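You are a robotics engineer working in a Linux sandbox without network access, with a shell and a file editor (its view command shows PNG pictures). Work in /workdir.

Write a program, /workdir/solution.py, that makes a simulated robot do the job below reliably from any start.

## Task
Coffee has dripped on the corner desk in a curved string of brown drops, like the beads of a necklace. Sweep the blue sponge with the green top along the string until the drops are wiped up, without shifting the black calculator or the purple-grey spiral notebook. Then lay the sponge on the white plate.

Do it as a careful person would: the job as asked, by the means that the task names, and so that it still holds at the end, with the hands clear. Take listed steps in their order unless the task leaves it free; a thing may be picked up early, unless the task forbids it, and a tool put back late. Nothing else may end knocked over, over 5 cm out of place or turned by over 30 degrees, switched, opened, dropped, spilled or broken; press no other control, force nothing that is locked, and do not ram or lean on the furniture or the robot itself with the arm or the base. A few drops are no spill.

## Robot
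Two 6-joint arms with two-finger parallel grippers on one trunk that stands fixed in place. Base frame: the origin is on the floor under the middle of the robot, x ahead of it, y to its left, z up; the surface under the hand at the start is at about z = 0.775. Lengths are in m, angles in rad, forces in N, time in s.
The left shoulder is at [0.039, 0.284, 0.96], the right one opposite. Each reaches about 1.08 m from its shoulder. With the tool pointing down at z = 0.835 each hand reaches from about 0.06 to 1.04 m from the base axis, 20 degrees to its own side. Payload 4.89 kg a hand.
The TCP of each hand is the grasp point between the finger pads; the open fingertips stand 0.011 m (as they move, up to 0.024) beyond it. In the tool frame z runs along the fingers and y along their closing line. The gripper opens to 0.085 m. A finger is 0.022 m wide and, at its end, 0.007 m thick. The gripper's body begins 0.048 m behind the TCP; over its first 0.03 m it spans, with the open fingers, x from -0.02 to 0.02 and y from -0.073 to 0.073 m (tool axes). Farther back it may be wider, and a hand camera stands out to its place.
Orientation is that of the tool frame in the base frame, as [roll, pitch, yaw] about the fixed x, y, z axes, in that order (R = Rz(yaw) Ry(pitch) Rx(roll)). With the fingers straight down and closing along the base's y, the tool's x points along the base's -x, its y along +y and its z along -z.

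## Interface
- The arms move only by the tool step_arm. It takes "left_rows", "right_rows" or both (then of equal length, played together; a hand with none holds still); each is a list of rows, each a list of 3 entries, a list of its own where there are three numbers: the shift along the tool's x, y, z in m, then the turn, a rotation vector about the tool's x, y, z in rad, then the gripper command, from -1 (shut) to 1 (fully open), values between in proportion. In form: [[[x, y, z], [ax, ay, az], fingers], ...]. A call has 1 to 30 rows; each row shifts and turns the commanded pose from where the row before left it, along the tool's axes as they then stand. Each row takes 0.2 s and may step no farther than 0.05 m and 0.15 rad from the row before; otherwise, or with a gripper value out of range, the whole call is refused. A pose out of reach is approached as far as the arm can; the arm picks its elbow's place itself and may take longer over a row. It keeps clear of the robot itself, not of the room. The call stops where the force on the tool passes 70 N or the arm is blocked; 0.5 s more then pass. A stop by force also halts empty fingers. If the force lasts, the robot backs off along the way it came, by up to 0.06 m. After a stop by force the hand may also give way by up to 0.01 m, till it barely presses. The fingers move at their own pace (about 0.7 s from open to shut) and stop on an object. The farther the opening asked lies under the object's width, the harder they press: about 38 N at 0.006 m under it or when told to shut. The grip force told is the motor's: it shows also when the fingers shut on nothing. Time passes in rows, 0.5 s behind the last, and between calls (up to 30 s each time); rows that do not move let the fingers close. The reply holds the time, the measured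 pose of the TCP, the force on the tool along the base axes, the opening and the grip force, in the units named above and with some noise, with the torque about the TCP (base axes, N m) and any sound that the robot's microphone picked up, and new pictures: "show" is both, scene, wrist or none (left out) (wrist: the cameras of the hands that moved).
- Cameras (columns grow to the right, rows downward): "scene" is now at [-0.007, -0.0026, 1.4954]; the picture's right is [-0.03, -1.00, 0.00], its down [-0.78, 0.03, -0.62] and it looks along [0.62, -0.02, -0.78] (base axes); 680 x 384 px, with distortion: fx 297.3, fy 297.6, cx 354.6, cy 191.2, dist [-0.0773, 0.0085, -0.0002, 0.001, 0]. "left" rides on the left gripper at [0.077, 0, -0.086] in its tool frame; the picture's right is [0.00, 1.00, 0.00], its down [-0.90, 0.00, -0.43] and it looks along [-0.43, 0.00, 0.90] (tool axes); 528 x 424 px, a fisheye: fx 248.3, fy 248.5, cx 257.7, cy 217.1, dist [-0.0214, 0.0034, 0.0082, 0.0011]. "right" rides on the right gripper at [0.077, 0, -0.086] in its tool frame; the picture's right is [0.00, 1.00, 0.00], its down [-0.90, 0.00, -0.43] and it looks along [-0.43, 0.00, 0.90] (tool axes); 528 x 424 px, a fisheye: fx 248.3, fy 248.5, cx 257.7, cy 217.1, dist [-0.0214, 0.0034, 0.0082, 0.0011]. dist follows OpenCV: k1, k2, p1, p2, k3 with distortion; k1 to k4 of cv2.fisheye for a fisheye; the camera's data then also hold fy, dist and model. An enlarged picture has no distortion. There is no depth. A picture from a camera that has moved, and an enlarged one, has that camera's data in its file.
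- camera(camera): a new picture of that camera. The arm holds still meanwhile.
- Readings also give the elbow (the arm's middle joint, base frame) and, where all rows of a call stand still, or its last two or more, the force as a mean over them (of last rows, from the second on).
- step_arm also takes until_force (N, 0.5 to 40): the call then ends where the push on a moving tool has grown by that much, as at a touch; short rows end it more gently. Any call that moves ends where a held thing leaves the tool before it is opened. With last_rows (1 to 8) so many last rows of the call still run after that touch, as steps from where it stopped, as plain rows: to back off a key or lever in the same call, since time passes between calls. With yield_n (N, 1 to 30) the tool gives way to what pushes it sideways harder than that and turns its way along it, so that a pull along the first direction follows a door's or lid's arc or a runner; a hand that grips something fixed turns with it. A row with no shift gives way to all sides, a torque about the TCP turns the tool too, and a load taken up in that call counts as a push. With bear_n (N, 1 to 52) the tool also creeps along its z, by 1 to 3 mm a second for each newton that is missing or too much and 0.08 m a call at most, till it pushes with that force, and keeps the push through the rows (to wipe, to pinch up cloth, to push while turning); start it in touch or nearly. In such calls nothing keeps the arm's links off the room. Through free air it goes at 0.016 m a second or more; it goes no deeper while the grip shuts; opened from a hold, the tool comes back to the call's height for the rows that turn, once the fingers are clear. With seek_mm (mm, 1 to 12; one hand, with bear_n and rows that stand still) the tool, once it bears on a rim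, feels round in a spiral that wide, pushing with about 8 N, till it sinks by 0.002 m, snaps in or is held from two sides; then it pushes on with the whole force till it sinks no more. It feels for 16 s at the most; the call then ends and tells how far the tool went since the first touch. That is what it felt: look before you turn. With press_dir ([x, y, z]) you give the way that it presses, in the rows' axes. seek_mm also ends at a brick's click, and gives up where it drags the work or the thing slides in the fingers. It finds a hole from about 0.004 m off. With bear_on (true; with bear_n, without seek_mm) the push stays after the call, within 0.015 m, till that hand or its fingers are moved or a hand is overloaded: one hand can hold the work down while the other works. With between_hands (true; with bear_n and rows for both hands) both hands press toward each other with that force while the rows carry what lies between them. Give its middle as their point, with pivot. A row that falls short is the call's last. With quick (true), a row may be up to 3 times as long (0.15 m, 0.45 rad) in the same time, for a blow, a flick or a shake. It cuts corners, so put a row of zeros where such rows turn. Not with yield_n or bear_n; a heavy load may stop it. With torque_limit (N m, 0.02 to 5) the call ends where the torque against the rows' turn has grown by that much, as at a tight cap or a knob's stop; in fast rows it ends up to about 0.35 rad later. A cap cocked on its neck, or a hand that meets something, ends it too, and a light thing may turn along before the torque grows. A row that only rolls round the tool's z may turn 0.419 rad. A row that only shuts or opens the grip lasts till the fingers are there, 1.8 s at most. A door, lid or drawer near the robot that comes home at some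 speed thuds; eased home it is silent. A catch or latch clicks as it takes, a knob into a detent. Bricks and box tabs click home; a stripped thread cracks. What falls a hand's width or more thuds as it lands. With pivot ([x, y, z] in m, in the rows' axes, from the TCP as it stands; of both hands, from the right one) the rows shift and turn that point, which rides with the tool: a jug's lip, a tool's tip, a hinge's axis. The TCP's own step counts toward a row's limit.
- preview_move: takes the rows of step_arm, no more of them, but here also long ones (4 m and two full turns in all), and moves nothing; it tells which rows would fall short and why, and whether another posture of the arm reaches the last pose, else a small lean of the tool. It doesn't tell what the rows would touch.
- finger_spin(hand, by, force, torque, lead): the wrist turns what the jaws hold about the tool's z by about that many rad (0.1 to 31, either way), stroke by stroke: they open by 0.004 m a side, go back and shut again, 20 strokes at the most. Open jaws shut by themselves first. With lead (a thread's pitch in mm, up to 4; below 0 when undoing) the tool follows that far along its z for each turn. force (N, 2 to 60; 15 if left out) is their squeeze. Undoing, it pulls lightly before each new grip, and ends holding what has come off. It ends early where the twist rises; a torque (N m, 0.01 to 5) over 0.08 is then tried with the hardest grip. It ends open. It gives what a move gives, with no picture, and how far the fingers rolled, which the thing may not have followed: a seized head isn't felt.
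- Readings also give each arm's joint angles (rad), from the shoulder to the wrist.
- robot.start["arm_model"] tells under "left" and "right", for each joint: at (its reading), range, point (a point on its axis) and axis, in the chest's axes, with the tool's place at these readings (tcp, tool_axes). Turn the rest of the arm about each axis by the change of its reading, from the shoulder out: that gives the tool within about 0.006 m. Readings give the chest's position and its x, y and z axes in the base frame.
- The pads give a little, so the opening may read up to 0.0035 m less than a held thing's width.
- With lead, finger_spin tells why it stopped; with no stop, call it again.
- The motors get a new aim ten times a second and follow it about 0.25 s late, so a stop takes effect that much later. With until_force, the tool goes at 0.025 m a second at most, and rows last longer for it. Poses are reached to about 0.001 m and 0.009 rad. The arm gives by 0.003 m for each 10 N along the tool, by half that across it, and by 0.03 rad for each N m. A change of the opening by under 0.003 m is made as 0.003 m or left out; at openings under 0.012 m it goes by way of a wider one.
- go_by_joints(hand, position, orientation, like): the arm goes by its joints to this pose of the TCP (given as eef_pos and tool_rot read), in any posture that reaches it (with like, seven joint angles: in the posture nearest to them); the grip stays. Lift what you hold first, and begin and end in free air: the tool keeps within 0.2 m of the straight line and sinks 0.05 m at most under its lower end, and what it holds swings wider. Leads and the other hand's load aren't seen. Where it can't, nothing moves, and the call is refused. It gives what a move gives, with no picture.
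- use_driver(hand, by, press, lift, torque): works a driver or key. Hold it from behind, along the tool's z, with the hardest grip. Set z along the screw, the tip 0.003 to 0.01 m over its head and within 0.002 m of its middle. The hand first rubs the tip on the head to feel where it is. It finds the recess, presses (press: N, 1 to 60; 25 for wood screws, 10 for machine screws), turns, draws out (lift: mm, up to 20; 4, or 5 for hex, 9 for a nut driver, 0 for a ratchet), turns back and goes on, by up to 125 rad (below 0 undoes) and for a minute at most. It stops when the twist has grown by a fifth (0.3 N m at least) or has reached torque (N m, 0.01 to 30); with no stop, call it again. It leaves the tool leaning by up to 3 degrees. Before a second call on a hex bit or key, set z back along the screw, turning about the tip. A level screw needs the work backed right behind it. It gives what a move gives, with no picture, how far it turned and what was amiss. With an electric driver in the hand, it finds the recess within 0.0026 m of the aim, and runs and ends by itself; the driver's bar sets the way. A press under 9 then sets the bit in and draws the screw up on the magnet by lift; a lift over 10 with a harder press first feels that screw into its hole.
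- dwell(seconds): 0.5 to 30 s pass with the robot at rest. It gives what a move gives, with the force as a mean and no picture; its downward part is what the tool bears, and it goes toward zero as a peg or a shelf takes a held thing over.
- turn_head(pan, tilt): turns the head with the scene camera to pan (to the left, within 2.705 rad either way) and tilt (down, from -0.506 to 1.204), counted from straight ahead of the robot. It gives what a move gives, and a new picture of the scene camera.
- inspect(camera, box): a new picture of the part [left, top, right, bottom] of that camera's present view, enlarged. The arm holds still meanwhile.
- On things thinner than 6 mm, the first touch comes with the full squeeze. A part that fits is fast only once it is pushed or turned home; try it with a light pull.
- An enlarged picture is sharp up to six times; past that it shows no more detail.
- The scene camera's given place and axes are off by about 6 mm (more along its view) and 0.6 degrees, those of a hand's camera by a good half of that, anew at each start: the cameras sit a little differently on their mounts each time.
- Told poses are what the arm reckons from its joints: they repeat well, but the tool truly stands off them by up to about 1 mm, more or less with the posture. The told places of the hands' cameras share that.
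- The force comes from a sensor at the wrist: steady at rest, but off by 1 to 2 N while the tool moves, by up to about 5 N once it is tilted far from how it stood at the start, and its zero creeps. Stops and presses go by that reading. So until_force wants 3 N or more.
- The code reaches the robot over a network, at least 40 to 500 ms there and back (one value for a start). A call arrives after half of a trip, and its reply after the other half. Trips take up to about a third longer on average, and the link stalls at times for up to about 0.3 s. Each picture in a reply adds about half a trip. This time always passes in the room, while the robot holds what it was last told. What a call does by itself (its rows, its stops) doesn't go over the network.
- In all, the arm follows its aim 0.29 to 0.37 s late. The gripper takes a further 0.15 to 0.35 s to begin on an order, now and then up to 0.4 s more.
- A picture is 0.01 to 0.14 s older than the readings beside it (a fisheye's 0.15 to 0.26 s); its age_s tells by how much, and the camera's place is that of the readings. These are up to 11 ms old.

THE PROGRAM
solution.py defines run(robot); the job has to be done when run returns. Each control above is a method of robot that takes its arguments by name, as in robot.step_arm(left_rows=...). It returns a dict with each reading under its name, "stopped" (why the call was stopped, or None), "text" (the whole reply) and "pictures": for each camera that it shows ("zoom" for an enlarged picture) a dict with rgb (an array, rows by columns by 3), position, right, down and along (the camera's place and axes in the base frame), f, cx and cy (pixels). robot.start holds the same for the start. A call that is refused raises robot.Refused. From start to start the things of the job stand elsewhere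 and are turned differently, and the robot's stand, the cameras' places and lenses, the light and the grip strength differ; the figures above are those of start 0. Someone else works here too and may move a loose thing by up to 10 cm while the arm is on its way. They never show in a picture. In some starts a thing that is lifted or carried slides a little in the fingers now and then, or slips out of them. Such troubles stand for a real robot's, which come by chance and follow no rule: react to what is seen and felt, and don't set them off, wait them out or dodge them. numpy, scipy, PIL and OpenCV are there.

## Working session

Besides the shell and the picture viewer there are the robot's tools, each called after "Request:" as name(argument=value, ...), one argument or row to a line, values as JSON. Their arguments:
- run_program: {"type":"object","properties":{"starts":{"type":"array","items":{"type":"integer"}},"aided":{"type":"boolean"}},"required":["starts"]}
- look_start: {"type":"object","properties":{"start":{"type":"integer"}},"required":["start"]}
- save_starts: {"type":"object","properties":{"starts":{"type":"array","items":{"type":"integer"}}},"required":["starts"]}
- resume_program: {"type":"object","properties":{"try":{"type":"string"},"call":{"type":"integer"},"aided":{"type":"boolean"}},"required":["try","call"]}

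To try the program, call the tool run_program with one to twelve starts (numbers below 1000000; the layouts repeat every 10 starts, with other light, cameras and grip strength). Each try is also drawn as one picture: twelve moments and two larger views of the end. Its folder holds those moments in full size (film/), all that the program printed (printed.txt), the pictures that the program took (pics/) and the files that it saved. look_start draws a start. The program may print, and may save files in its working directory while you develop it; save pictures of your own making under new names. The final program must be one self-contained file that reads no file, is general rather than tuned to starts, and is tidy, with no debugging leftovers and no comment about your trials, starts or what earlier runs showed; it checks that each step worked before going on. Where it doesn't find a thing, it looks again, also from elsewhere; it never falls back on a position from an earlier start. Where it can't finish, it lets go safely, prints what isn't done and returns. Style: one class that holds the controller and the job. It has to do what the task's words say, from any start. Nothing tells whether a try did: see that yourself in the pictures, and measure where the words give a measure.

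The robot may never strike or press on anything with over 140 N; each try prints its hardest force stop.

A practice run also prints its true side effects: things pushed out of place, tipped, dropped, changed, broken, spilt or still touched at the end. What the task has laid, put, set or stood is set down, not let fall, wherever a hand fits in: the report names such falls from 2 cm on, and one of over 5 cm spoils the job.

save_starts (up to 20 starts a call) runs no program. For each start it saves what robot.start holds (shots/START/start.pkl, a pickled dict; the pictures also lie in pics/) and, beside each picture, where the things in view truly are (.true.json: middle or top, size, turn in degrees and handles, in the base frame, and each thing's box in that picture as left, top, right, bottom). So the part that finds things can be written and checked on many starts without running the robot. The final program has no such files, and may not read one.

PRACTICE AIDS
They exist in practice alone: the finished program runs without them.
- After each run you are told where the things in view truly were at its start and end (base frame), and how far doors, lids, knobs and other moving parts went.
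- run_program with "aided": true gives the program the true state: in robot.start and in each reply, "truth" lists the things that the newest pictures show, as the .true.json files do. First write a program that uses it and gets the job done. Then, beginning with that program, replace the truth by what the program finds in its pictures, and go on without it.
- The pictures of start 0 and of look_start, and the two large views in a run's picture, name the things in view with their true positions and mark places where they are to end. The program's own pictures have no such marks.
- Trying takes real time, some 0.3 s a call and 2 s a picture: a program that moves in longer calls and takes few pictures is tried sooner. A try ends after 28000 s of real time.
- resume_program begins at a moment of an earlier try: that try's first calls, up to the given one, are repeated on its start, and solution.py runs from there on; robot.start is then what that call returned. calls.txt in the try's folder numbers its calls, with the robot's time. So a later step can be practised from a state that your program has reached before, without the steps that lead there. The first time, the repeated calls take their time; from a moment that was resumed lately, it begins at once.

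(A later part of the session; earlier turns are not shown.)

View /tmp/a.png

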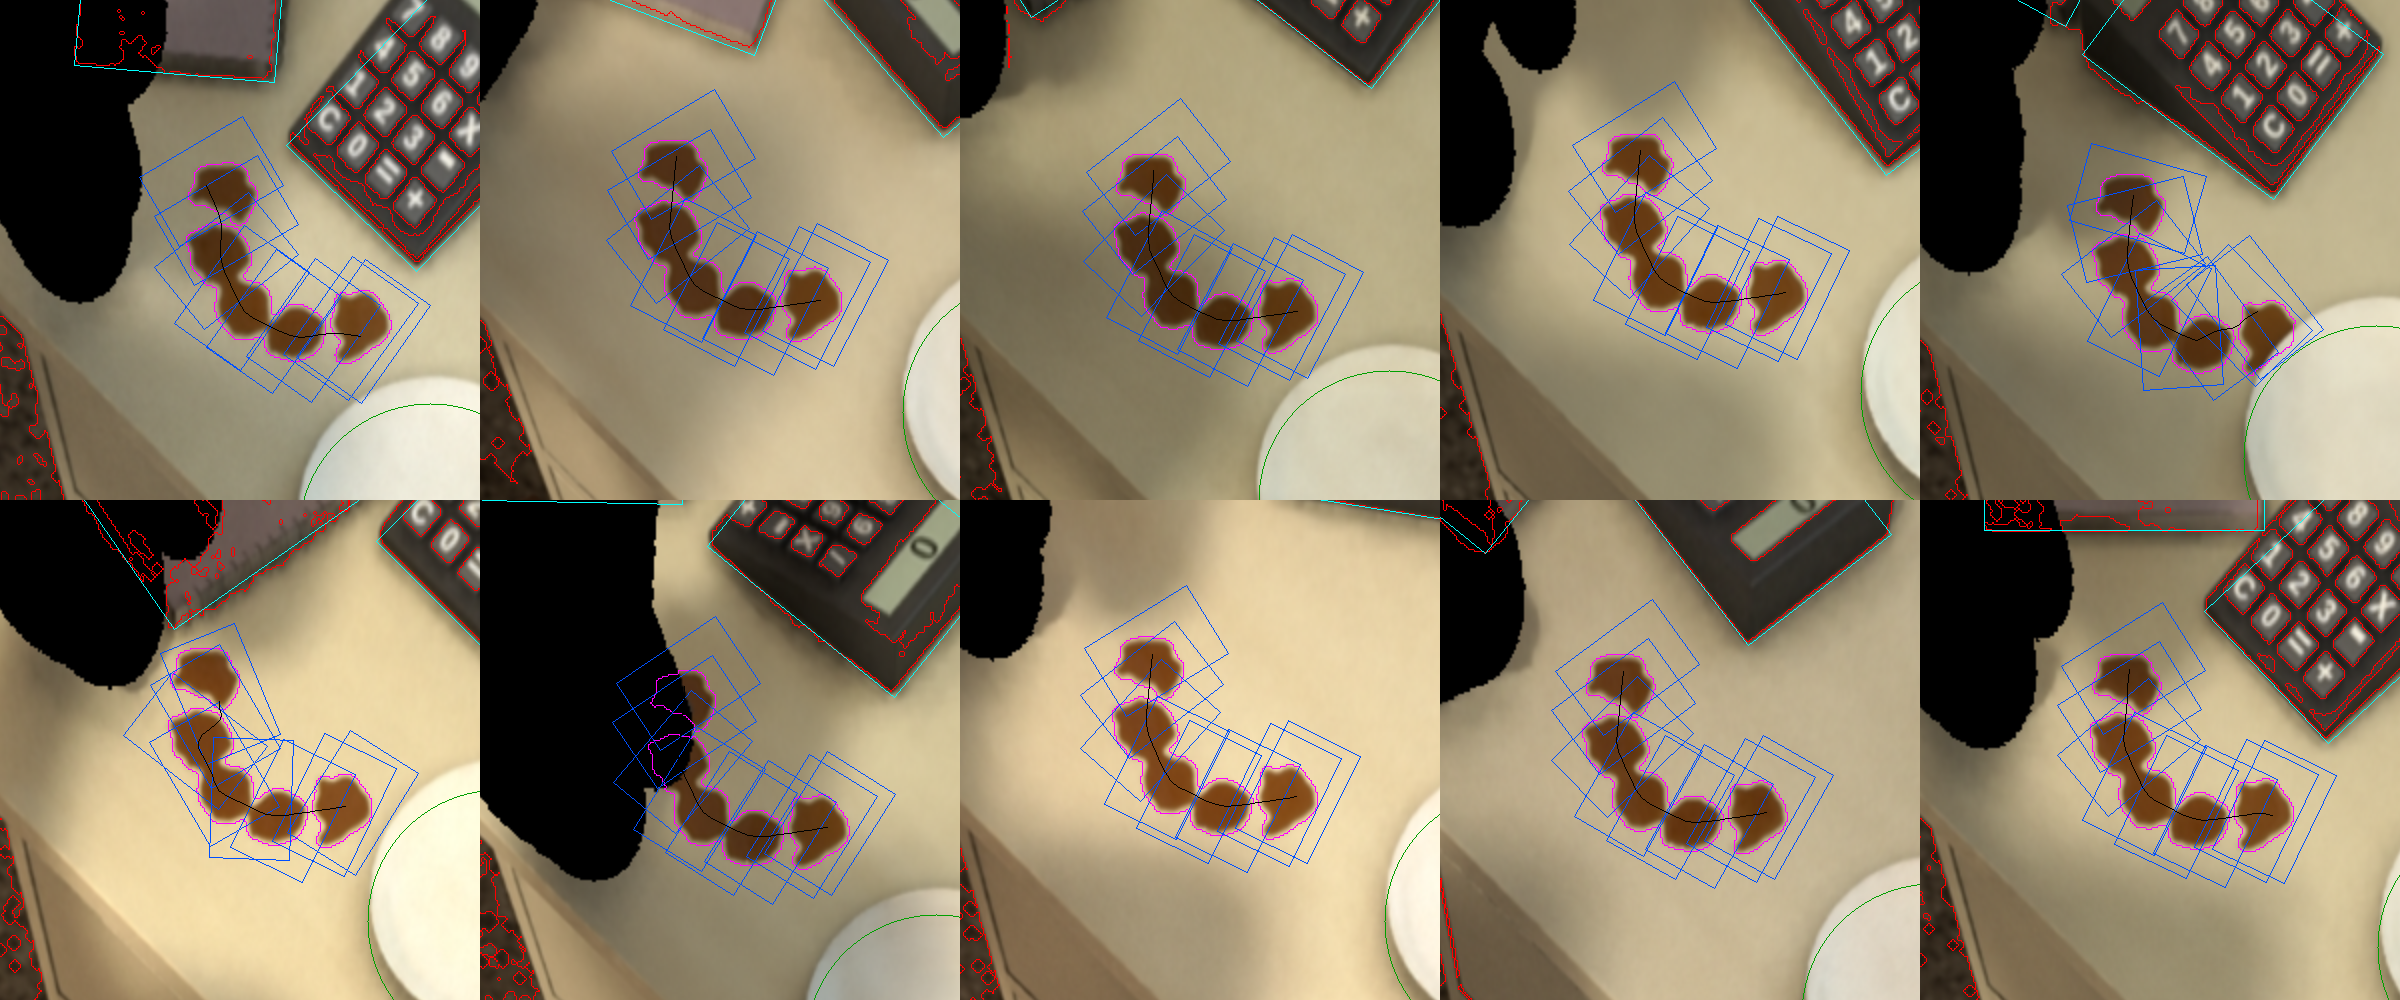

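```bash
cd /workdir; ls; ls dev runs; cat dev/job.py
```

```text
dev
pics
runs
shots
solution.py
start0
dev:
base.py
job.py
lib.py
mont.py
t1.py
t2.py
t3.py
t4.py
t5.py
t6.py
t7.py
t8.py
v1.py

runs:
002_start0
002_start4
003_start0
004_start20
004_start21
004_start22
004_start23
004_start24
004_start25
004_start26
004_start27
004_start28
004_start29
"""Wipe a string of coffee drops off the desk with the sponge, then lay the sponge on the plate.

Pictures are read as top views on a grid that lies on the desk. The drops, flat and fixed, are the
marks by which the hand camera and the scene camera are calibrated. The desk is far away, so the
hand works leaning outward about its closing line, which keeps the sponge level between the fingers.
"""
import itertools

import cv2
import numpy as np
from scipy import ndimage, optimize
from scipy.cluster.vq import kmeans2
from scipy.spatial.distance import cdist
from scipy.spatial.transform import Rotation

DESK = 0.775                                # height of the desk top
SPONGE_LENGTH, SPONGE_WIDTH, SPONGE_HEIGHT = 0.09, 0.06, 0.032
PLATE_FLOOR, PLATE_RIM = 0.006, 0.019       # above the desk
NOTEBOOK_HEIGHT = 0.012
HAND_CAMERA = np.array([0.077, 0.0, -0.086])
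FULL_OPENING, OPEN, SQUEEZED = 0.085, 0.08, 0.042
GRIP_HEIGHT = 0.031                         # TCP above the sponge's underside as the fingers shut
SAG = 0.006                                 # how much lower the shut fingers carry the sponge
CARRY_HEIGHT, CLEARING_HEIGHT = 0.036, 0.07
FOREARM_HEIGHT = 1.02                       # keeps the forearm above the back of the chair
WIPE_FORCE, SET_FORCE = 6.0, 3.0
SAFE_GAP = 0.007                            # the sponge and fingers never come closer to a thing
CELL, GRID = 0.0015, 720                    # the top views: cell size and cells a side
UP = np.array([0.0, 0.0, 1.0])


class Retry(Exception):
    """The sponge has to be let go and picked up afresh."""


class Unfinished(Exception):
    """The job cannot be finished."""


class WipeJob:
    """The controller, the perception and the steps of the job."""

    def __init__(self, robot):
        self.robot = robot
        self.now = robot.start
        self.hand = "left"
        self.opening = {"left": FULL_OPENING, "right": FULL_OPENING}
        self.mount = {camera: np.zeros(6) for camera in ("scene", "left", "right")}
        self.centre_grid((0.8, 0.0))
        self.stain = np.zeros((GRID, GRID), bool)       # where coffee has been seen
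        self.dirt = self.stain                          # where it still is
        self.blocked = np.zeros((GRID, GRID), bool)     # things that must not be touched
        self.room = self.distance(self.blocked)
        self.plate = None                               # middle and radius
        self.home = None                                # where the sponge was first picked up
        self.yaw, self.tilt = 0.0, (0.0, 0.0)           # the hand's heading; its lean and cant
        self.hang = 0.0                                 # TCP above the held sponge's underside
        self.held = None                                # the held sponge: ahead, left, twist
        self.rounds = 0

    # ---------------------------------------------------------------- the job

    def run(self):
        try:
            self.survey()
            for _ in range(8):
                try:
                    self.pick_up()
                    self.wipe()
                    self.lay_on_plate()
                    if self.confirm():
                        break
                except Retry as trouble:
                    print(f"Taking the sponge afresh: {trouble}.")
                    self.let_go()
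            else:
                raise Unfinished("the sponge was not brought to rest on the plate")
            self.park(self.hand)
        except (Unfinished, self.robot.Refused) as trouble:
            print(f"Not done: {trouble}." + (" Coffee is left on the desk." if self.dirt.any() else ""))
            self.let_go()
            return
        print("Not done: some coffee could not be wiped up; the sponge is on the plate." if self.dirt.any()
              else "Done: the drops are wiped up and the sponge lies on the plate.")

    def survey(self):
        """Find the drops, choose the hand, calibrate the cameras and map the desk."""
        for hand in ("right", "left"):
            self.park(hand)
        for pan, tilt in ((0.0, 0.7), (0.0, 0.9), (0.5, 0.7), (-0.5, 0.7)):
            self.now = self.robot.turn_head(pan=pan, tilt=tilt)
            self.overview = self.shoot("scene")
            drops = self.find_drops(self.top_view(self.overview))
            if drops.any():
                break
        else:
            raise Unfinished("no coffee drops were found")
        self.middle = self.cells[drops].mean(0)
        self.centre_grid(self.middle)
        wide, close = self.zoom(self.middle, 0.42), self.zoom(self.middle, 0.24)
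        sponge = self.find_sponge(wide)
        self.hand = "left" if sponge is None or sponge[0][1] + self.middle[1] > -0.1 else "right"

        heading = self.heading(self.middle)
        self.lookout = self.view_pose(self.middle, heading, 0.28)
        self.fly(self.lookout)
        views = []
        for turn, height in ((0.75, 0.28), (-0.6, 0.28), (0.1, 0.2)):
            self.fly(self.view_pose(self.middle, heading + turn, height))
            views.append(self.shoot(self.hand))
        self.calibrate_hand(views)
        self.stain = sum(self.find_drops(self.top_view(view)).astype(int) for view in views) >= 2
        if not self.stain.any():
            raise Unfinished("the hand camera did not see the drops")
        self.calibrate_scene(close)
        self.stain |= self.find_drops(self.top_view(close))
        self.dirt = self.stain.copy()
        self.plate = self.find_plate(wide)
        self.map_things(wide)
        self.map_things(close)

    def pick_up(self):
        """Take the sponge across its width, looking again before each move towards it."""
        sponge = self.search_sponge()
        for _ in range(6):
            base = self.support(sponge[0])
            place, axes = self.plan_grasp(*sponge, base)
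            self.fly((place - 0.1 * axes[:, 2], axes))
            seen = self.find_sponge(self.shoot(self.hand), base)
            settled = seen is not None and self.same_pose(seen, sponge, 0.008, 0.15)
            sponge = seen or self.search_sponge()
            if settled:
                break
        else:
            raise Retry("the sponge does not stay in one place")
        place, axes = self.plan_grasp(*sponge, base)
        self.home = sponge[0] if self.home is None else self.home
        self.opening[self.hand] = OPEN
        self.move((place - 0.06 * axes[:, 2], axes))
        if not self.move((place, axes), step=0.006, until_force=6):
            raise Retry("the fingers met something on the way down")
        self.hang = self.pose()[0][2] - base
        lying = self.gauge(base)
        if lying is None or abs(lying[0]) > 0.025 or abs(lying[1]) > 0.012:
            raise Retry("the sponge is not between the fingers")
        self.set_fingers(SQUEEZED)
        self.hang += SAG
        self.held = lying
        self.check_grip(base)

    def wipe(self):
        """Sweep along the string, look at the desk, and sweep again while coffee is left."""
        while self.dirt.any():
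            self.inspect_desk()
            if not self.dirt.any() or self.rounds >= 4:
                return
            self.sweep()
            self.rounds += 1

    def sweep(self):
        """Press the sponge on the desk and run it along the whole string, there and back twice."""
        path = self.plan_sweep()
        room = np.array([min(self.gaps(step[:2], step[2])) for step in path])
        entry = int(np.argmax(room >= min(0.02, room.max())))
        self.carry(path[entry, :2], path[entry, 2])
        force = self.touch_down(DESK, WIPE_FORCE)
        planned_for = self.held
        for backward in (True, False, True, False, True):
            self.check_grip(DESK)
            if np.any(np.abs(self.held - planned_for) > (0.004, 0.004, 0.1)):
                path, planned_for = self.plan_sweep(), self.held
            place, axes = self.pose()
            here = np.argmin(np.linalg.norm(path[:, :2] - place[:2], axis=1))
            leg = path[here::-1] if backward else path[here:]
            poses = [self.hand_pose(step[:2], place[2], step[2]) for step in leg]
            arrived = self.move(*poses, step=0.012, bear_n=force, press_dir=(-axes[2]).tolist())
            self.yaw = leg[-1, 2]
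            if not arrived:
                raise Retry("the sweep was stopped")

    def inspect_desk(self):
        """Hold the sponge out of the scene camera's way and see what is on the desk now."""
        yaw = self.heading(self.home) - 0.3 * self.side()
        marks = np.column_stack([self.outline(self.grow(self.stain, 0.01)), ])
        pixels = self.project(self.overview, np.insert(marks, 2, DESK, axis=1))
        options = []
        for height, ahead in itertools.product((CARRY_HEIGHT, CLEARING_HEIGHT, 0.12), (0, -0.02, 0.03, -0.05, 0.06)):
            spot = self.home + (ahead, 0.0)
            pose = self.hand_pose(spot, DESK + self.hang + height, yaw)
            if self.reach(*pose) > 0:
                hidden = ndimage.map_coordinates(self.arm_mask(self.overview, *pose), pixels.T[::-1], order=0)
                options.append((round(hidden.mean(), 1), len(options), spot, height))
        _, _, spot, height = min(options, default=(0, 0, self.middle, 0.12))
        self.carry(spot, yaw, height)
        picture = self.zoom(self.middle, 0.24)
        self.locate_plate()
        self.map_things(picture)
        self.update_dirt(picture, 0.05)

    def lay_on_plate(self):
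        """Set the sponge down in the middle of the plate, following the plate if it is moved."""
        self.locate_plate()
        for _ in range(4):
            middle = self.plate[0]
            yaw = self.heading(middle)
            self.carry(middle - self.turned(self.held[:2], yaw), yaw)
            self.locate_plate()
            if np.linalg.norm(self.plate[0] - middle) < 0.012:
                break
        self.touch_down(DESK + PLATE_FLOOR, SET_FORCE)
        self.release()

    def confirm(self):
        """Look from above: the sponge must lie well inside the plate and the desk must be clean."""
        self.fly(self.lookout)
        self.update_dirt(self.shoot(self.hand), 0.25)
        self.locate_plate()
        sponge = self.search_sponge()
        on_plate = np.linalg.norm(sponge[0] - self.plate[0]) < 0.4 * self.plate[1]
        return on_plate and (not self.dirt.any() or self.rounds >= 4)

    # ---------------------------------------------------------------- handling the sponge

    def carry(self, spot, yaw, height=CARRY_HEIGHT):
        """Bring the sponge over a spot, no higher than the things on the way need."""
        place = self.pose()[0]
        shares = np.linspace(0, 1, 20)
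        way = [(place[:2] + s * (spot - place[:2]), self.yaw + s * (yaw - self.yaw)) for s in shares]
        if min(self.gaps(*step)[0] for step in way[2:]) < 0:
            height = max(height, CLEARING_HEIGHT)
        z = DESK + self.hang + height
        arrived = self.move(self.hand_pose(place[:2], max(z, place[2]), self.yaw), self.hand_pose(spot, z, yaw),
                            step=0.025)
        if not arrived:
            raise Retry("the carry was stopped")
        self.yaw = yaw
        self.check_grip(self.pose()[0][2] - self.hang)

    def touch_down(self, surface, force):
        """Lower the sponge until it bears on the surface; return the sensor reading for that force."""
        place, axes = self.pose()
        unloaded = self.now[self.hand + "_ft_force"][2]
        self.move((np.append(place[:2], surface + self.hang), axes), step=0.005, until_force=4)
        reading = float(np.clip(force + unloaded, 1.5, 12.0))
        for _ in range(3):
            self.rest(6, bear_n=reading, press_dir=(-axes[2]).tolist())
            if self.now[self.hand + "_ft_force"][2] - unloaded > 0.4 * force:
                return reading
        raise Retry("the sponge found nothing to rest on")

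    def check_grip(self, underside):
        """Measure where the sponge sits in the fingers, and insist on a sound hold."""
        held = self.gauge(underside)
        if held is None or self.now[self.hand + "_grasp_force"] < 1.5:
            raise Retry("the sponge is out of the fingers")
        self.held = held
        if np.any(np.abs(held) > (0.025, 0.012, 0.45)):
            raise Retry("the sponge has slid in the fingers")
        if underside == DESK and not -0.016 < self.pose()[0][2] - DESK - self.hang < 0.005:
            raise Retry("the sponge sits too high or too low in the fingers")

    def release(self):
        """Open the fingers and draw them straight back."""
        self.set_fingers(OPEN)
        self.held = None
        place, axes = self.pose()
        if place[2] < DESK + 0.12:
            self.move((place - 0.1 * axes[:, 2], axes), step=0.02)

    def let_go(self):
        """Set the sponge down if it is still held, on the plate's floor or clear of all things."""
        if self.held is not None and self.now[self.hand + "_grasp_force"] >= 1.5:
            place, axes = self.pose()
            if place[2] - self.hang > DESK + 0.015:
                spots = [place[:2], self.home, *self.stations()]
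                free = [spot for spot in spots if min(self.gaps(spot, self.yaw)) > 0.02]
                if self.plate and np.linalg.norm(place[:2] - self.plate[0]) < 0.03:
                    free = spots
                self.move((np.append((free or spots)[0], place[2]), axes), step=0.025)
            place = self.pose()[0]
            self.move((np.append(place[:2], min(place[2], DESK + GRIP_HEIGHT)), axes), step=0.005, until_force=4)
        self.release()

    def support(self, spot):
        """Height of what a sponge at this spot lies on."""
        on_plate = self.plate and np.linalg.norm(spot - self.plate[0]) < self.plate[1]
        return DESK + (PLATE_FLOOR if on_plate else 0.0)

    # ---------------------------------------------------------------- planning

    def plan_grasp(self, middle, direction, base):
        """Choose the plainest grasp that is within reach and has room for the fingers."""
        heading = self.heading(middle)
        along = heading + (direction - heading + np.pi / 2) % np.pi - np.pi / 2
        pads = np.array(list(itertools.product((-0.02, 0.0, 0.012), (-0.052, -0.04, 0.04, 0.052))))
        options = []
        for lean, cant, twist, shift in itertools.product((0.3, 0.4, 0.5), (0, -0.08, 0.08, -0.15, 0.15, -0.22, 0.22),
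                                                          (0, -0.15, 0.15, -0.27, 0.27), (0, -0.012, 0.012)):
            yaw = along + twist
            axes = self.frame(yaw, lean, cant)
            spot = middle + self.turned((shift, 0.0), along) - 0.012 * axes[:2, 2]
< truncated lines 338-550 >
...(picture)
        desk = self.desk_colour(view)
        shade, cover = view / desk, self.top_view(picture, DESK + NOTEBOOK_HEIGHT) / desk
        dark = (shade[..., 1] < 0.4) & ~self.grow(self.brown(view), 0.003)
        purple = [(c[..., 2] > 1.2 * c[..., 1]) & (c[..., 0] > 1.04 * c[..., 1]) & (c[..., 1] < 0.85) for c in (shade, cover)]
        things = dark | ndimage.binary_opening(purple[0] | purple[1], iterations=2)
        sponge = self.grow(ndimage.binary_opening(self.green(view) | self.blue(view), iterations=3), 0.008)
        things &= ~sponge & ~self.grow(self.stain & self.brown(view), 0.003)
        things = sum(self.blobs(things, 2e-4), np.zeros_like(things))
        seen = np.isfinite(shade[..., 0] + cover[..., 0])
        self.blocked = np.where(seen, things, self.blocked)
        self.room = self.distance(self.blocked)

    def desk_colour(self, view):
        around = np.linalg.norm(self.cells - self.middle, axis=-1) < 0.25
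        beige = (view[..., 2] > 0.55 * view[..., 1]) & (view[..., 2] < 0.9 * view[..., 1]) & (view[..., 0] > 0.9 * view[..., 1])
        samples = view[around & beige]
        return np.median(samples, axis=0) if len(samples) else np.array([190.0, 180.0, 140.0])

    @staticmethod
    def brown(view):
        return (view[..., 2] < 0.5 * view[..., 0]) & (view[..., 1] < 0.8 * view[..., 0]) & (view[..., 0] > 30)

    @staticmethod
    def green(view):
        return (view[..., 1] > 1.2 * view[..., 0] + 2) & (view[..., 1] > 1.1 * view[..., 2] + 2)

    @staticmethod
    def blue(view):
        return (view[..., 2] > 1.22 * view[..., 0] + 3) & (view[..., 2] > 1.1 * view[..., 1] + 2)

    @staticmethod
    def same_pose(one, other, shift, turn):
        return np.linalg.norm(one[0] - other[0]) < shift and abs(np.sin(one[1] - other[1])) < turn

    # ---------------------------------------------------------------- cameras

    def shoot(self, camera):
        return self.develop(self.robot.camera(camera=camera)["pictures"][camera], camera)

    def zoom(self, middle, half):
        """An enlarged scene picture of a square of the desk."""
        square = [(*(middle + half * np.array(corner)), DESK) for corner in itertools.product((-1, 1), repeat=2)]
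        pixels = np.clip(self.project(self.overview, np.array(square)), 0, self.overview["rgb"].shape[1::-1])
        box = [int(edge) for edge in (*pixels.min(0), *pixels.max(0))]
        return self.develop(self.robot.inspect(camera="scene", box=box)["pictures"]["zoom"], "scene")

    def develop(self, picture, camera):
        """Smooth a picture a little and blank out the working arm where the scene camera sees it."""
        picture = dict(picture, camera=camera)
        picture["rgb"] = cv2.GaussianBlur(picture["rgb"].astype(np.float32), (0, 0), 0.7) + 0.5
        if camera == "scene":
            picture["rgb"][self.arm_mask(picture, *self.pose()) > 0] = np.nan
        return picture

    def arm_mask(self, picture, place, axes):
        """The pixels that the working arm, its hand and a held sponge may cover at this pose."""
        arm = self.links(place, axes)
        x, y, z = axes.T
        knuckles, lens = place - 0.07 * z, place + axes @ HAND_CAMERA
        rods = [(arm["shoulder"], arm["upper_end"], 0.07), (arm["upper_end"], arm["elbow"], 0.08),
                (arm["elbow"], arm["fore_end"], 0.058), (arm["fore_end"], arm["knee"], 0.075),
                (arm["knee"], arm["wrist"], 0.072), (arm["wrist"], knuckles, 0.052), (knuckles, place, 0.04),
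                (knuckles - 0.045 * y, knuckles + 0.045 * y, 0.038), (lens, lens - 0.06 * (x + z), 0.026)]
        if self.held is not None:
            middle = place + np.append(self.turned(self.held[:2], np.arctan2(-y[0], y[1])), 0.016 - self.hang)
            ahead = np.cross(y, UP)
            rods.append((middle - 0.025 * ahead, middle + 0.025 * ahead, 0.044))
        mask = np.zeros(picture["rgb"].shape[:2], np.uint8)
        eye, view_axes = self.eye(picture)
        for start, end, radius in rods:
            balls = np.linspace(start, end, 16)
            for ball, pixel in zip(balls, self.project(picture, balls)):
                depth = (ball - eye) @ view_axes[:, 2]
                if depth > 0.2:
                    cv2.circle(mask, (int(pixel[0]), int(pixel[1])), int(picture["f"] * radius / depth), 1, -1)
        return mask

    def eye(self, picture, mount=None):
        """Place and axes of the camera, corrected for how it sits on its mount."""
        mount = self.mount[picture["camera"]] if mount is None else mount
        axes = np.column_stack([picture[name] for name in ("right", "down", "along")])
        return picture["position"] + axes @ mount[:3], axes @ Rotation.from_rotvec(mount[3:]).as_matrix()

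    def project(self, picture, points):
        place, axes = self.eye(picture)
        x, y, z = np.moveaxis((points - place) @ axes, -1, 0)
        k = picture.get("dist")
        if picture.get("model") == "fisheye":
            radius = np.hypot(x, y) + 1e-9
            angle = np.arctan2(radius, z)
            scale = angle * np.polyval([k[3], k[2], k[1], k[0], 1], angle ** 2) / radius
            x, y = x * scale, y * scale
        else:
            x, y = x / np.maximum(z, 1e-3), y / np.maximum(z, 1e-3)
            if k is not None:
                r2 = np.minimum(x * x + y * y, 3.0)
                scale = np.polyval([k[4], k[1], k[0], 1], r2)
                x, y = (x * scale + 2 * k[2] * x * y + k[3] * (r2 + 2 * x * x),
                        y * scale + 2 * k[3] * x * y + k[2] * (r2 + 2 * y * y))
        return np.stack([picture["cx"] + picture["f"] * x, picture["cy"] + picture.get("fy", picture["f"]) * y], -1)

    def top_view(self, picture, height=DESK):
        """The picture redrawn on the grid at this height; NaN where it shows nothing."""
        pixels = self.project(picture, np.insert(self.cells, 2, height, axis=-1)).astype(np.float32)
        return cv2.remap(picture["rgb"], pixels, None, cv2.INTER_LINEAR, borderValue=(np.nan,) * 3)

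    def recast(self, picture, points, mount=None, new_mount=None, height=DESK):
        """Where the rays through these desk points end with another mount error or at another height."""
        (place, axes), (new_place, new_axes) = self.eye(picture, mount), self.eye(picture, new_mount)
        rays = (np.insert(points, 2, DESK, axis=-1) - place) @ axes @ new_axes.T
        return new_place[:2] + rays[..., :2] * (height - new_place[2]) / rays[..., 2:]

    def calibrate_hand(self, pictures):
        """Fit the hand camera's mount error so that all its views put the drops in the same place."""
        spread = np.repeat([0.004, 0.007], 3)
        masks = [self.find_drops(self.top_view(picture)) for picture in pictures]
        views = [(p, self.outline(m)[::2], self.distance(m)) for p, m in zip(pictures, masks) if m.any()]

        def misfit(guess):
            misses = []
            for (one, edge, _), (other, _, field) in itertools.permutations(views, 2):
                true_edge = self.recast(one, edge, new_mount=guess * spread)
                misses.append(0.2 * self.miss(field, self.recast(other, true_edge, mount=guess * spread)))
            return np.concatenate([*misses, guess])

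        self.mount[self.hand] = optimize.least_squares(misfit, np.zeros(6)).x * spread

    def calibrate_scene(self, picture):
        """Fit the scene camera's mount error so that it puts the drops where the hand camera does."""
        spread = np.repeat([0.007, 0.012], 3)
        drops = self.find_drops(self.top_view(picture))
        if not drops.any():
            raise Unfinished("the scene camera lost sight of the drops")
        edge, field = self.outline(drops), self.distance(self.stain)
        goal = edge.mean(0) + self.cells[self.stain].mean(0) - self.cells[drops].mean(0)

        def rough(guess):
            return np.r_[1000 * (self.recast(picture, edge, new_mount=guess * spread).mean(0) - goal), guess]

        def fine(guess):
            return np.r_[0.3 * self.miss(field, self.recast(picture, edge, new_mount=guess * spread)), guess]

        self.mount["scene"] = optimize.least_squares(fine, optimize.least_squares(rough, np.zeros(6)).x).x * spread

    def miss(self, field, edge):
        """How far outline cells lie off the outline of a distance field, in mm, with outliers damped."""
        return np.arcsinh(1000 * (self.sample(field, edge) + CELL / 2))

    # ---------------------------------------------------------------- the grid

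    def centre_grid(self, middle):
        self.origin = np.asarray(middle) - CELL * GRID / 2
        self.cells = self.origin + CELL * np.moveaxis(np.indices((GRID, GRID)), 0, -1)

    def sample(self, layer, points):
        return ndimage.map_coordinates(layer, np.moveaxis((points - self.origin) / CELL, -1, 0), order=1, mode="nearest")

    def outline(self, mask):
        contours, _ = cv2.findContours(mask.astype(np.uint8), cv2.RETR_EXTERNAL, cv2.CHAIN_APPROX_NONE)
        return self.origin + CELL * np.vstack(contours)[:, 0, ::-1]

    @staticmethod
    def distance(mask):
        """Distance from the mask's edge, negative inside."""
        outside, inside = (np.minimum(cv2.distanceTransform(m.astype(np.uint8), cv2.DIST_L2, 0), GRID)
                           for m in (~mask, mask))
        return CELL * np.where(mask, 0.5 - inside, outside - 0.5).astype(float)

    @staticmethod
    def grow(mask, by):
        return cv2.distanceTransform((~mask).astype(np.uint8), cv2.DIST_L2, 5) <= by / CELL

    @staticmethod
    def blobs(mask, least_area):
        """The connected parts of a mask, largest first."""
        _, labels, stats, _ = cv2.connectedComponentsWithStats(mask.astype(np.uint8))
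        areas = stats[:, cv2.CC_STAT_AREA] * CELL ** 2
        return [labels == n for n in 1 + np.argsort(-areas[1:]) if areas[n] >= least_area]

    @staticmethod
    def average(layer, where, width):
        """Local mean of a layer, taken over the given cells alone."""
        total, weight = (cv2.GaussianBlur(part.astype(float), (0, 0), width / CELL)
                         for part in (np.where(where, layer, 0), where))
        return np.where(weight > 1e-4, total / np.maximum(weight, 1e-4), np.nan)

    # ---------------------------------------------------------------- the arms

    def side(self, hand=None):
        return 1 if (hand or self.hand) == "left" else -1

    def pose(self, hand=None):
        hand = hand or self.hand
        return np.array(self.now[hand + "_eef_pos"]), Rotation.from_euler("xyz", self.now[hand + "_tool_rot"]).as_matrix()

    @staticmethod
    def frame(yaw, lean=0.0, cant=0.0):
        """Tool axes: fingers down, leaning towards the heading yaw and canted to its left."""
        return Rotation.from_euler("yxz", [np.pi - lean, cant, yaw]).as_matrix()

    @staticmethod
    def turned(points, angle):
        cos, sin = np.cos(angle), np.sin(angle)
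        return np.asarray(points) @ [[cos, sin], [-sin, cos]]

    def hand_pose(self, spot, z, yaw):
        """A pose with the tilt that the sponge was gripped at."""
        return np.insert(spot, 2, z, axis=-1), self.frame(yaw, *self.tilt)

    def heading(self, spot):
        """Direction from the arm's base to a spot."""
        x, y = spot - self.robot.start["arm_model"][self.hand]["point"][0][:2]
        return np.arctan2(y, x)

    def links(self, place, axes):
        """Where the working arm's joints are for tool poses, and the length it has to spare."""
        model = self.robot.start["arm_model"][self.hand]
        point, axis = np.array(model["point"]), np.array(model["axis"])
        upper, fore, link = (np.linalg.norm(np.cross(point[end] - point[start], axis[end]))
                             for start, end in ((1, 3), (3, 4), (5, 6)))
        tool = abs((model["tcp"] - point[5]) @ axis[6])
        offset = (model["tcp"] - point[0]) @ axis[1]
        base = point[0] + self.now["chest position"]
        wrist = place - tool * axes[:, 2]
        x, y, _ = np.moveaxis(wrist - base, -1, 0)
        swing = np.arctan2(y, x) - np.arcsin(np.clip(offset / np.hypot(x, y), -1, 1))
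        normal = np.stack([-np.sin(swing), np.cos(swing), np.zeros_like(swing)], -1)
        ahead = np.cross(axes[:, 2], normal)
        knee = wrist - link * ahead / np.linalg.norm(ahead, axis=-1, keepdims=True)
        span = knee - base - offset * normal
        length = np.linalg.norm(span, axis=-1, keepdims=True)
        along = np.minimum((length ** 2 + upper ** 2 - fore ** 2) / (2 * length), upper)
        elbow = base + (along * span + np.sqrt(upper ** 2 - along ** 2) * np.cross(span, normal)) / length
        return {"spare": upper + fore - length[..., 0], "shoulder": base + offset * normal, "elbow": elbow,
                "upper_end": elbow + offset * normal, "fore_end": base + span, "knee": knee, "wrist": wrist}

    def reach(self, place, axes):
        """Positive where the arm gets to the pose with its elbow bent and its forearm high enough."""
        arm = self.links(place, axes)
        return np.minimum(arm["spare"] - 0.012, (arm["elbow"] + arm["fore_end"])[..., 2] / 2 - FOREARM_HEIGHT)

    def move(self, *poses, hand=None, step=0.04, **options):
        """Go through the poses in straight lines; False if the arm was stopped."""
        hand = hand or self.hand
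        place, axes = self.pose(hand)
        rows = []
        for goal, goal_axes in poses:
            turn = Rotation.from_matrix(axes.T @ goal_axes).as_rotvec()
            count = int(max(np.linalg.norm(goal - place) / step, np.linalg.norm(turn) / 0.12)) + 1
            for _ in range(count):
                rows.append([(axes.T @ (goal - place) / count).tolist(), (turn / count).tolist(),
                             2 * self.opening[hand] / FULL_OPENING - 1])
                axes = axes @ Rotation.from_rotvec(turn / count).as_matrix()
            place = goal
        for first in range(0, len(rows), 30):
            self.now = self.robot.step_arm(**{hand + "_rows": rows[first:first + 30]}, **options)
            if self.now["stopped"]:
                return False
        return True

    def fly(self, *poses, hand=None):
        """A move through free air, which has to get there."""
        if not self.move(*poses, hand=hand):
            raise Unfinished(f"the arm was stopped in free air ({self.now['stopped']})")

    def rest(self, rows, **options):
        self.move(*[self.pose()] * rows, **options)

    def set_fingers(self, opening):
        self.opening[self.hand] = opening
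        self.rest(5)

    def park(self, hand):
        """Raise a hand and draw it back beside the trunk, out of the scene camera's view."""
        place, axes = self.pose(hand)
        goal = np.array([0.4, 0.45 * self.side(hand), 1.12])
        risen = np.append(place[:2] + 0.1 * (goal - place)[:2], max(place[2], 1.07))
        self.fly((risen, axes), (goal, self.frame(0.0)), hand=hand)


def run(robot):
    WipeJob(robot).run()
```

```bash
cd /workdir/dev; cat t8.py; cat lib.py; cat mont.py
```

```text
from lib import *
from job import *
import types,time,sys
def load(s):
    D=pickle.load(open(f'../runs/004_start{s}/data.pkl','rb'))
    j=WipeJob(types.SimpleNamespace(start=start(s%10)))
    def dev(k):
        j.now=D[k]['now'];return j.develop(D[k],D[k]['camera'])
    j.overview=dev('scene');j.middle=j.cells[j.find_drops(j.top_view(j.overview))].mean(0);j.centre_grid(j.middle)
    close=dev('zoom0');views=[dev(f'v{i}') for i in range(3)]
    j.calibrate_hand(views);j.stain=sum(j.find_drops(j.top_view(v)).astype(int) for v in views)>=2
    j.calibrate_scene(close);j.stain|=j.find_drops(j.top_view(close));j.dirt=j.stain.copy()
    j.plate=j.find_plate(close);j.map_things(close)
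    return j,D,dev
def tr(p,n):
    t=p['truth'];t=t['things'] if isinstance(t,dict) else t
    return ([x for x in t if x['name']==n] or [None])[0]
def draw(j,view,path=None,T=None):
    v=np.nan_to_num(view)[:,:,::-1].clip(0,255).astype(np.uint8).copy();v=cv2.resize(v,None,fx=2,fy=2)
    px=lambda P:np.round(((np.asarray(P)-j.origin)/CELL*2+0.5)[...,::-1]).astype(np.int32)
    for m,c in((j.blocked,(0,0,255)),(j.dirt,(255,0,255))):
        cs,_=cv2.findContours(cv2.resize(m.astype(np.uint8),None,fx=2,fy=2,interpolation=0),cv2.RETR_LIST,cv2.CHAIN_APPROX_NONE);cv2.drawContours(v,cs,-1,c,1)
    if j.plate: cv2.circle(v,tuple(px(j.plate[0]).tolist()),int(j.plate[1]/CELL*2),(0,160,0),1)
    if T:
      for n in('calculator','spiral notebook'):
        t=T[n];K=np.array(t['centre'][:2])+j.turned(np.array([(1,1),(1,-1),(-1,-1),(-1,1)])*t['size'][:2]/2,np.radians(t['yaw']));cv2.polylines(v,[px(K)],True,(255,255,0),1)
    if path is not None:
        for x,y,a in list(path[::4])+[path[-1]]:
            K=np.array([x,y])+j.turned(j.held[:2]+j.turned(np.array([(1,1),(1,-1),(-1,-1),(-1,1)])*(0.045,0.03),j.held[2]),a);cv2.polylines(v,[px(K)],True,(255,80,0),1)
        cv2.polylines(v,[px(path[:,:2])],False,(0,0,0),1)
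    return v[720-230:720+270,720-240:720+240][::-1,::-1].copy()
if __name__=='__main__':
  ims=[]
  for s in range(20,30):
    j,D,dev=load(s);T=truth(s%10);mm=lambda a:np.round(1000*np.asarray(a),1)
    pc=np.array(T['side plate']['centre'][:2]);sc=np.array(T['sponge']['centre'][:2])
    out=[]
    for k in('zoom0','v0','v1','v2','hover0'):
        f=j.find_sponge(dev(k));out.append(None if f is None else mm(f[0]-sc))
    print(s,'sponge',*out)
    sp=j.find_sponge(dev('hover0'));j.plan_grasp(*sp,DESK);print('  grasp',round(j.yaw,2),j.tilt,end=' ')
    j.hang=0.037
    for k in('down','shut','lift','press'):
        p=dev(k);j.shoot=lambda c:p;pl,ax=j.pose();j.yaw=np.arctan2(-ax[0,1],ax[1,1])
        g=j.gauge(pl[2]-0.037 if k=='lift' else DESK);t=j.turned(np.array(tr(D[k],'sponge')['centre'][:2])-pl[:2],-j.yaw)
        print(k,None if g is None else (*mm(g[:2]-t).tolist(),round(float(g[2]),2)),end=' ')
    j.held=g;out=[]
    for k in('zoom0','zoom2','zoom3','zoom4','over','zoom5'):
        f=j.find_plate(dev(k));out.append(None if f is None else mm([*(f[0]-pc),f[1]]))
    print('\n  plate',*out)
    p=dev('zoom2');j.map_things(p);j.update_dirt(p,0.05)
    t=time.time();path=j.plan_sweep();g=np.array([j.gaps(q[:2],q[2]) for q in path]);print('  plan',len(path),round(time.time()-t,1),mm(g.min(0)),np.round(path[::7,2],2))
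    ims.append(draw(j,j.top_view(p),path,T))
  cv2.imwrite('/tmp/a.png',np.vstack([np.hstack(ims[i:i+5]) for i in (0,5)]))
import pickle,json,cv2,numpy as np
def project(pic,P):
    d=np.asarray(P,float)-np.asarray(pic['position'])
    x=d@np.asarray(pic['right']);y=d@np.asarray(pic['down']);z=d@np.asarray(pic['along'])
    k=pic.get('dist')
    if k is None:
        a,b=x/z,y/z
    elif pic['model']=='fisheye':
        r=np.hypot(x,y)+1e-12;t=np.arctan2(r,z);t2=t*t
        s=t*(1+t2*(k[0]+t2*(k[1]+t2*(k[2]+t2*k[3]))))/r
        a,b=x*s,y*s
    else:
        a,b=x/z,y/z;r2=a*a+b*b;s=1+r2*(k[0]+r2*(k[1]+r2*k[4]))
        a,b=a*s+2*k[2]*a*b+k[3]*(r2+2*a*a),b*s+k[2]*(r2+2*b*b)+2*k[3]*a*b
    return np.stack([pic['cx']+pic['f']*a,pic['cy']+pic.get('fy',pic['f'])*b],-1)
def top(pic,z=0.775,x=(0.45,1.3),y=(-0.45,0.45),res=0.0015):
    xs=np.arange(x[1],x[0],-res);ys=np.arange(y[1],y[0],-res)
    X,Y=np.meshgrid(xs,ys,indexing='ij')
    uv=project(pic,np.stack([X,Y,np.full_like(X,z)],-1)).astype(np.float32)
    return cv2.remap(pic['rgb'],uv[...,0],uv[...,1],cv2.INTER_CUBIC)
def start(s): return pickle.load(open(f'/workdir/shots/{s}/start.pkl','rb'))
def truth(s):
    seen={}
    for c in ['scene','left','right']:
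        for t in json.load(open(f'/workdir/shots/{s}/pics/000_{c}.true.json'))['things']: seen[t['name']]=t
    return seen
def loadpic(path):
    p=json.load(open(path[:-4]+'.json'))
    p={k:(np.array(v) if isinstance(v,list) else v) for k,v in p.items()}
    p['rgb']=cv2.imread(path)[:,:,::-1].copy()
    return p
import cv2,numpy as np,sys,glob,os
d=sys.argv[1];pat=sys.argv[2] if len(sys.argv)>2 else '*';cols=int(sys.argv[3]) if len(sys.argv)>3 else 4
fs=sorted(f for p in pat.split(',') for f in glob.glob(f'{d}/pics/{p}.png') if not os.path.basename(f).startswith('000'))
ims=[]
for f in fs:
    i=cv2.imread(f);k=min(528/i.shape[1],424/i.shape[0]);i=cv2.resize(i,None,fx=k,fy=k,interpolation=cv2.INTER_AREA)
    i=cv2.copyMakeBorder(i,0,424-i.shape[0],0,528-i.shape[1],0);cv2.putText(i,os.path.basename(f)[:-4],(5,20),0,0.7,(0,0,255),2);ims.append(i)
while len(ims)%cols: ims.append(np.zeros_like(ims[0]))
cv2.imwrite('/tmp/a.png',np.vstack([np.hstack(ims[i:i+cols]) for i in range(0,len(ims),cols)]))
```

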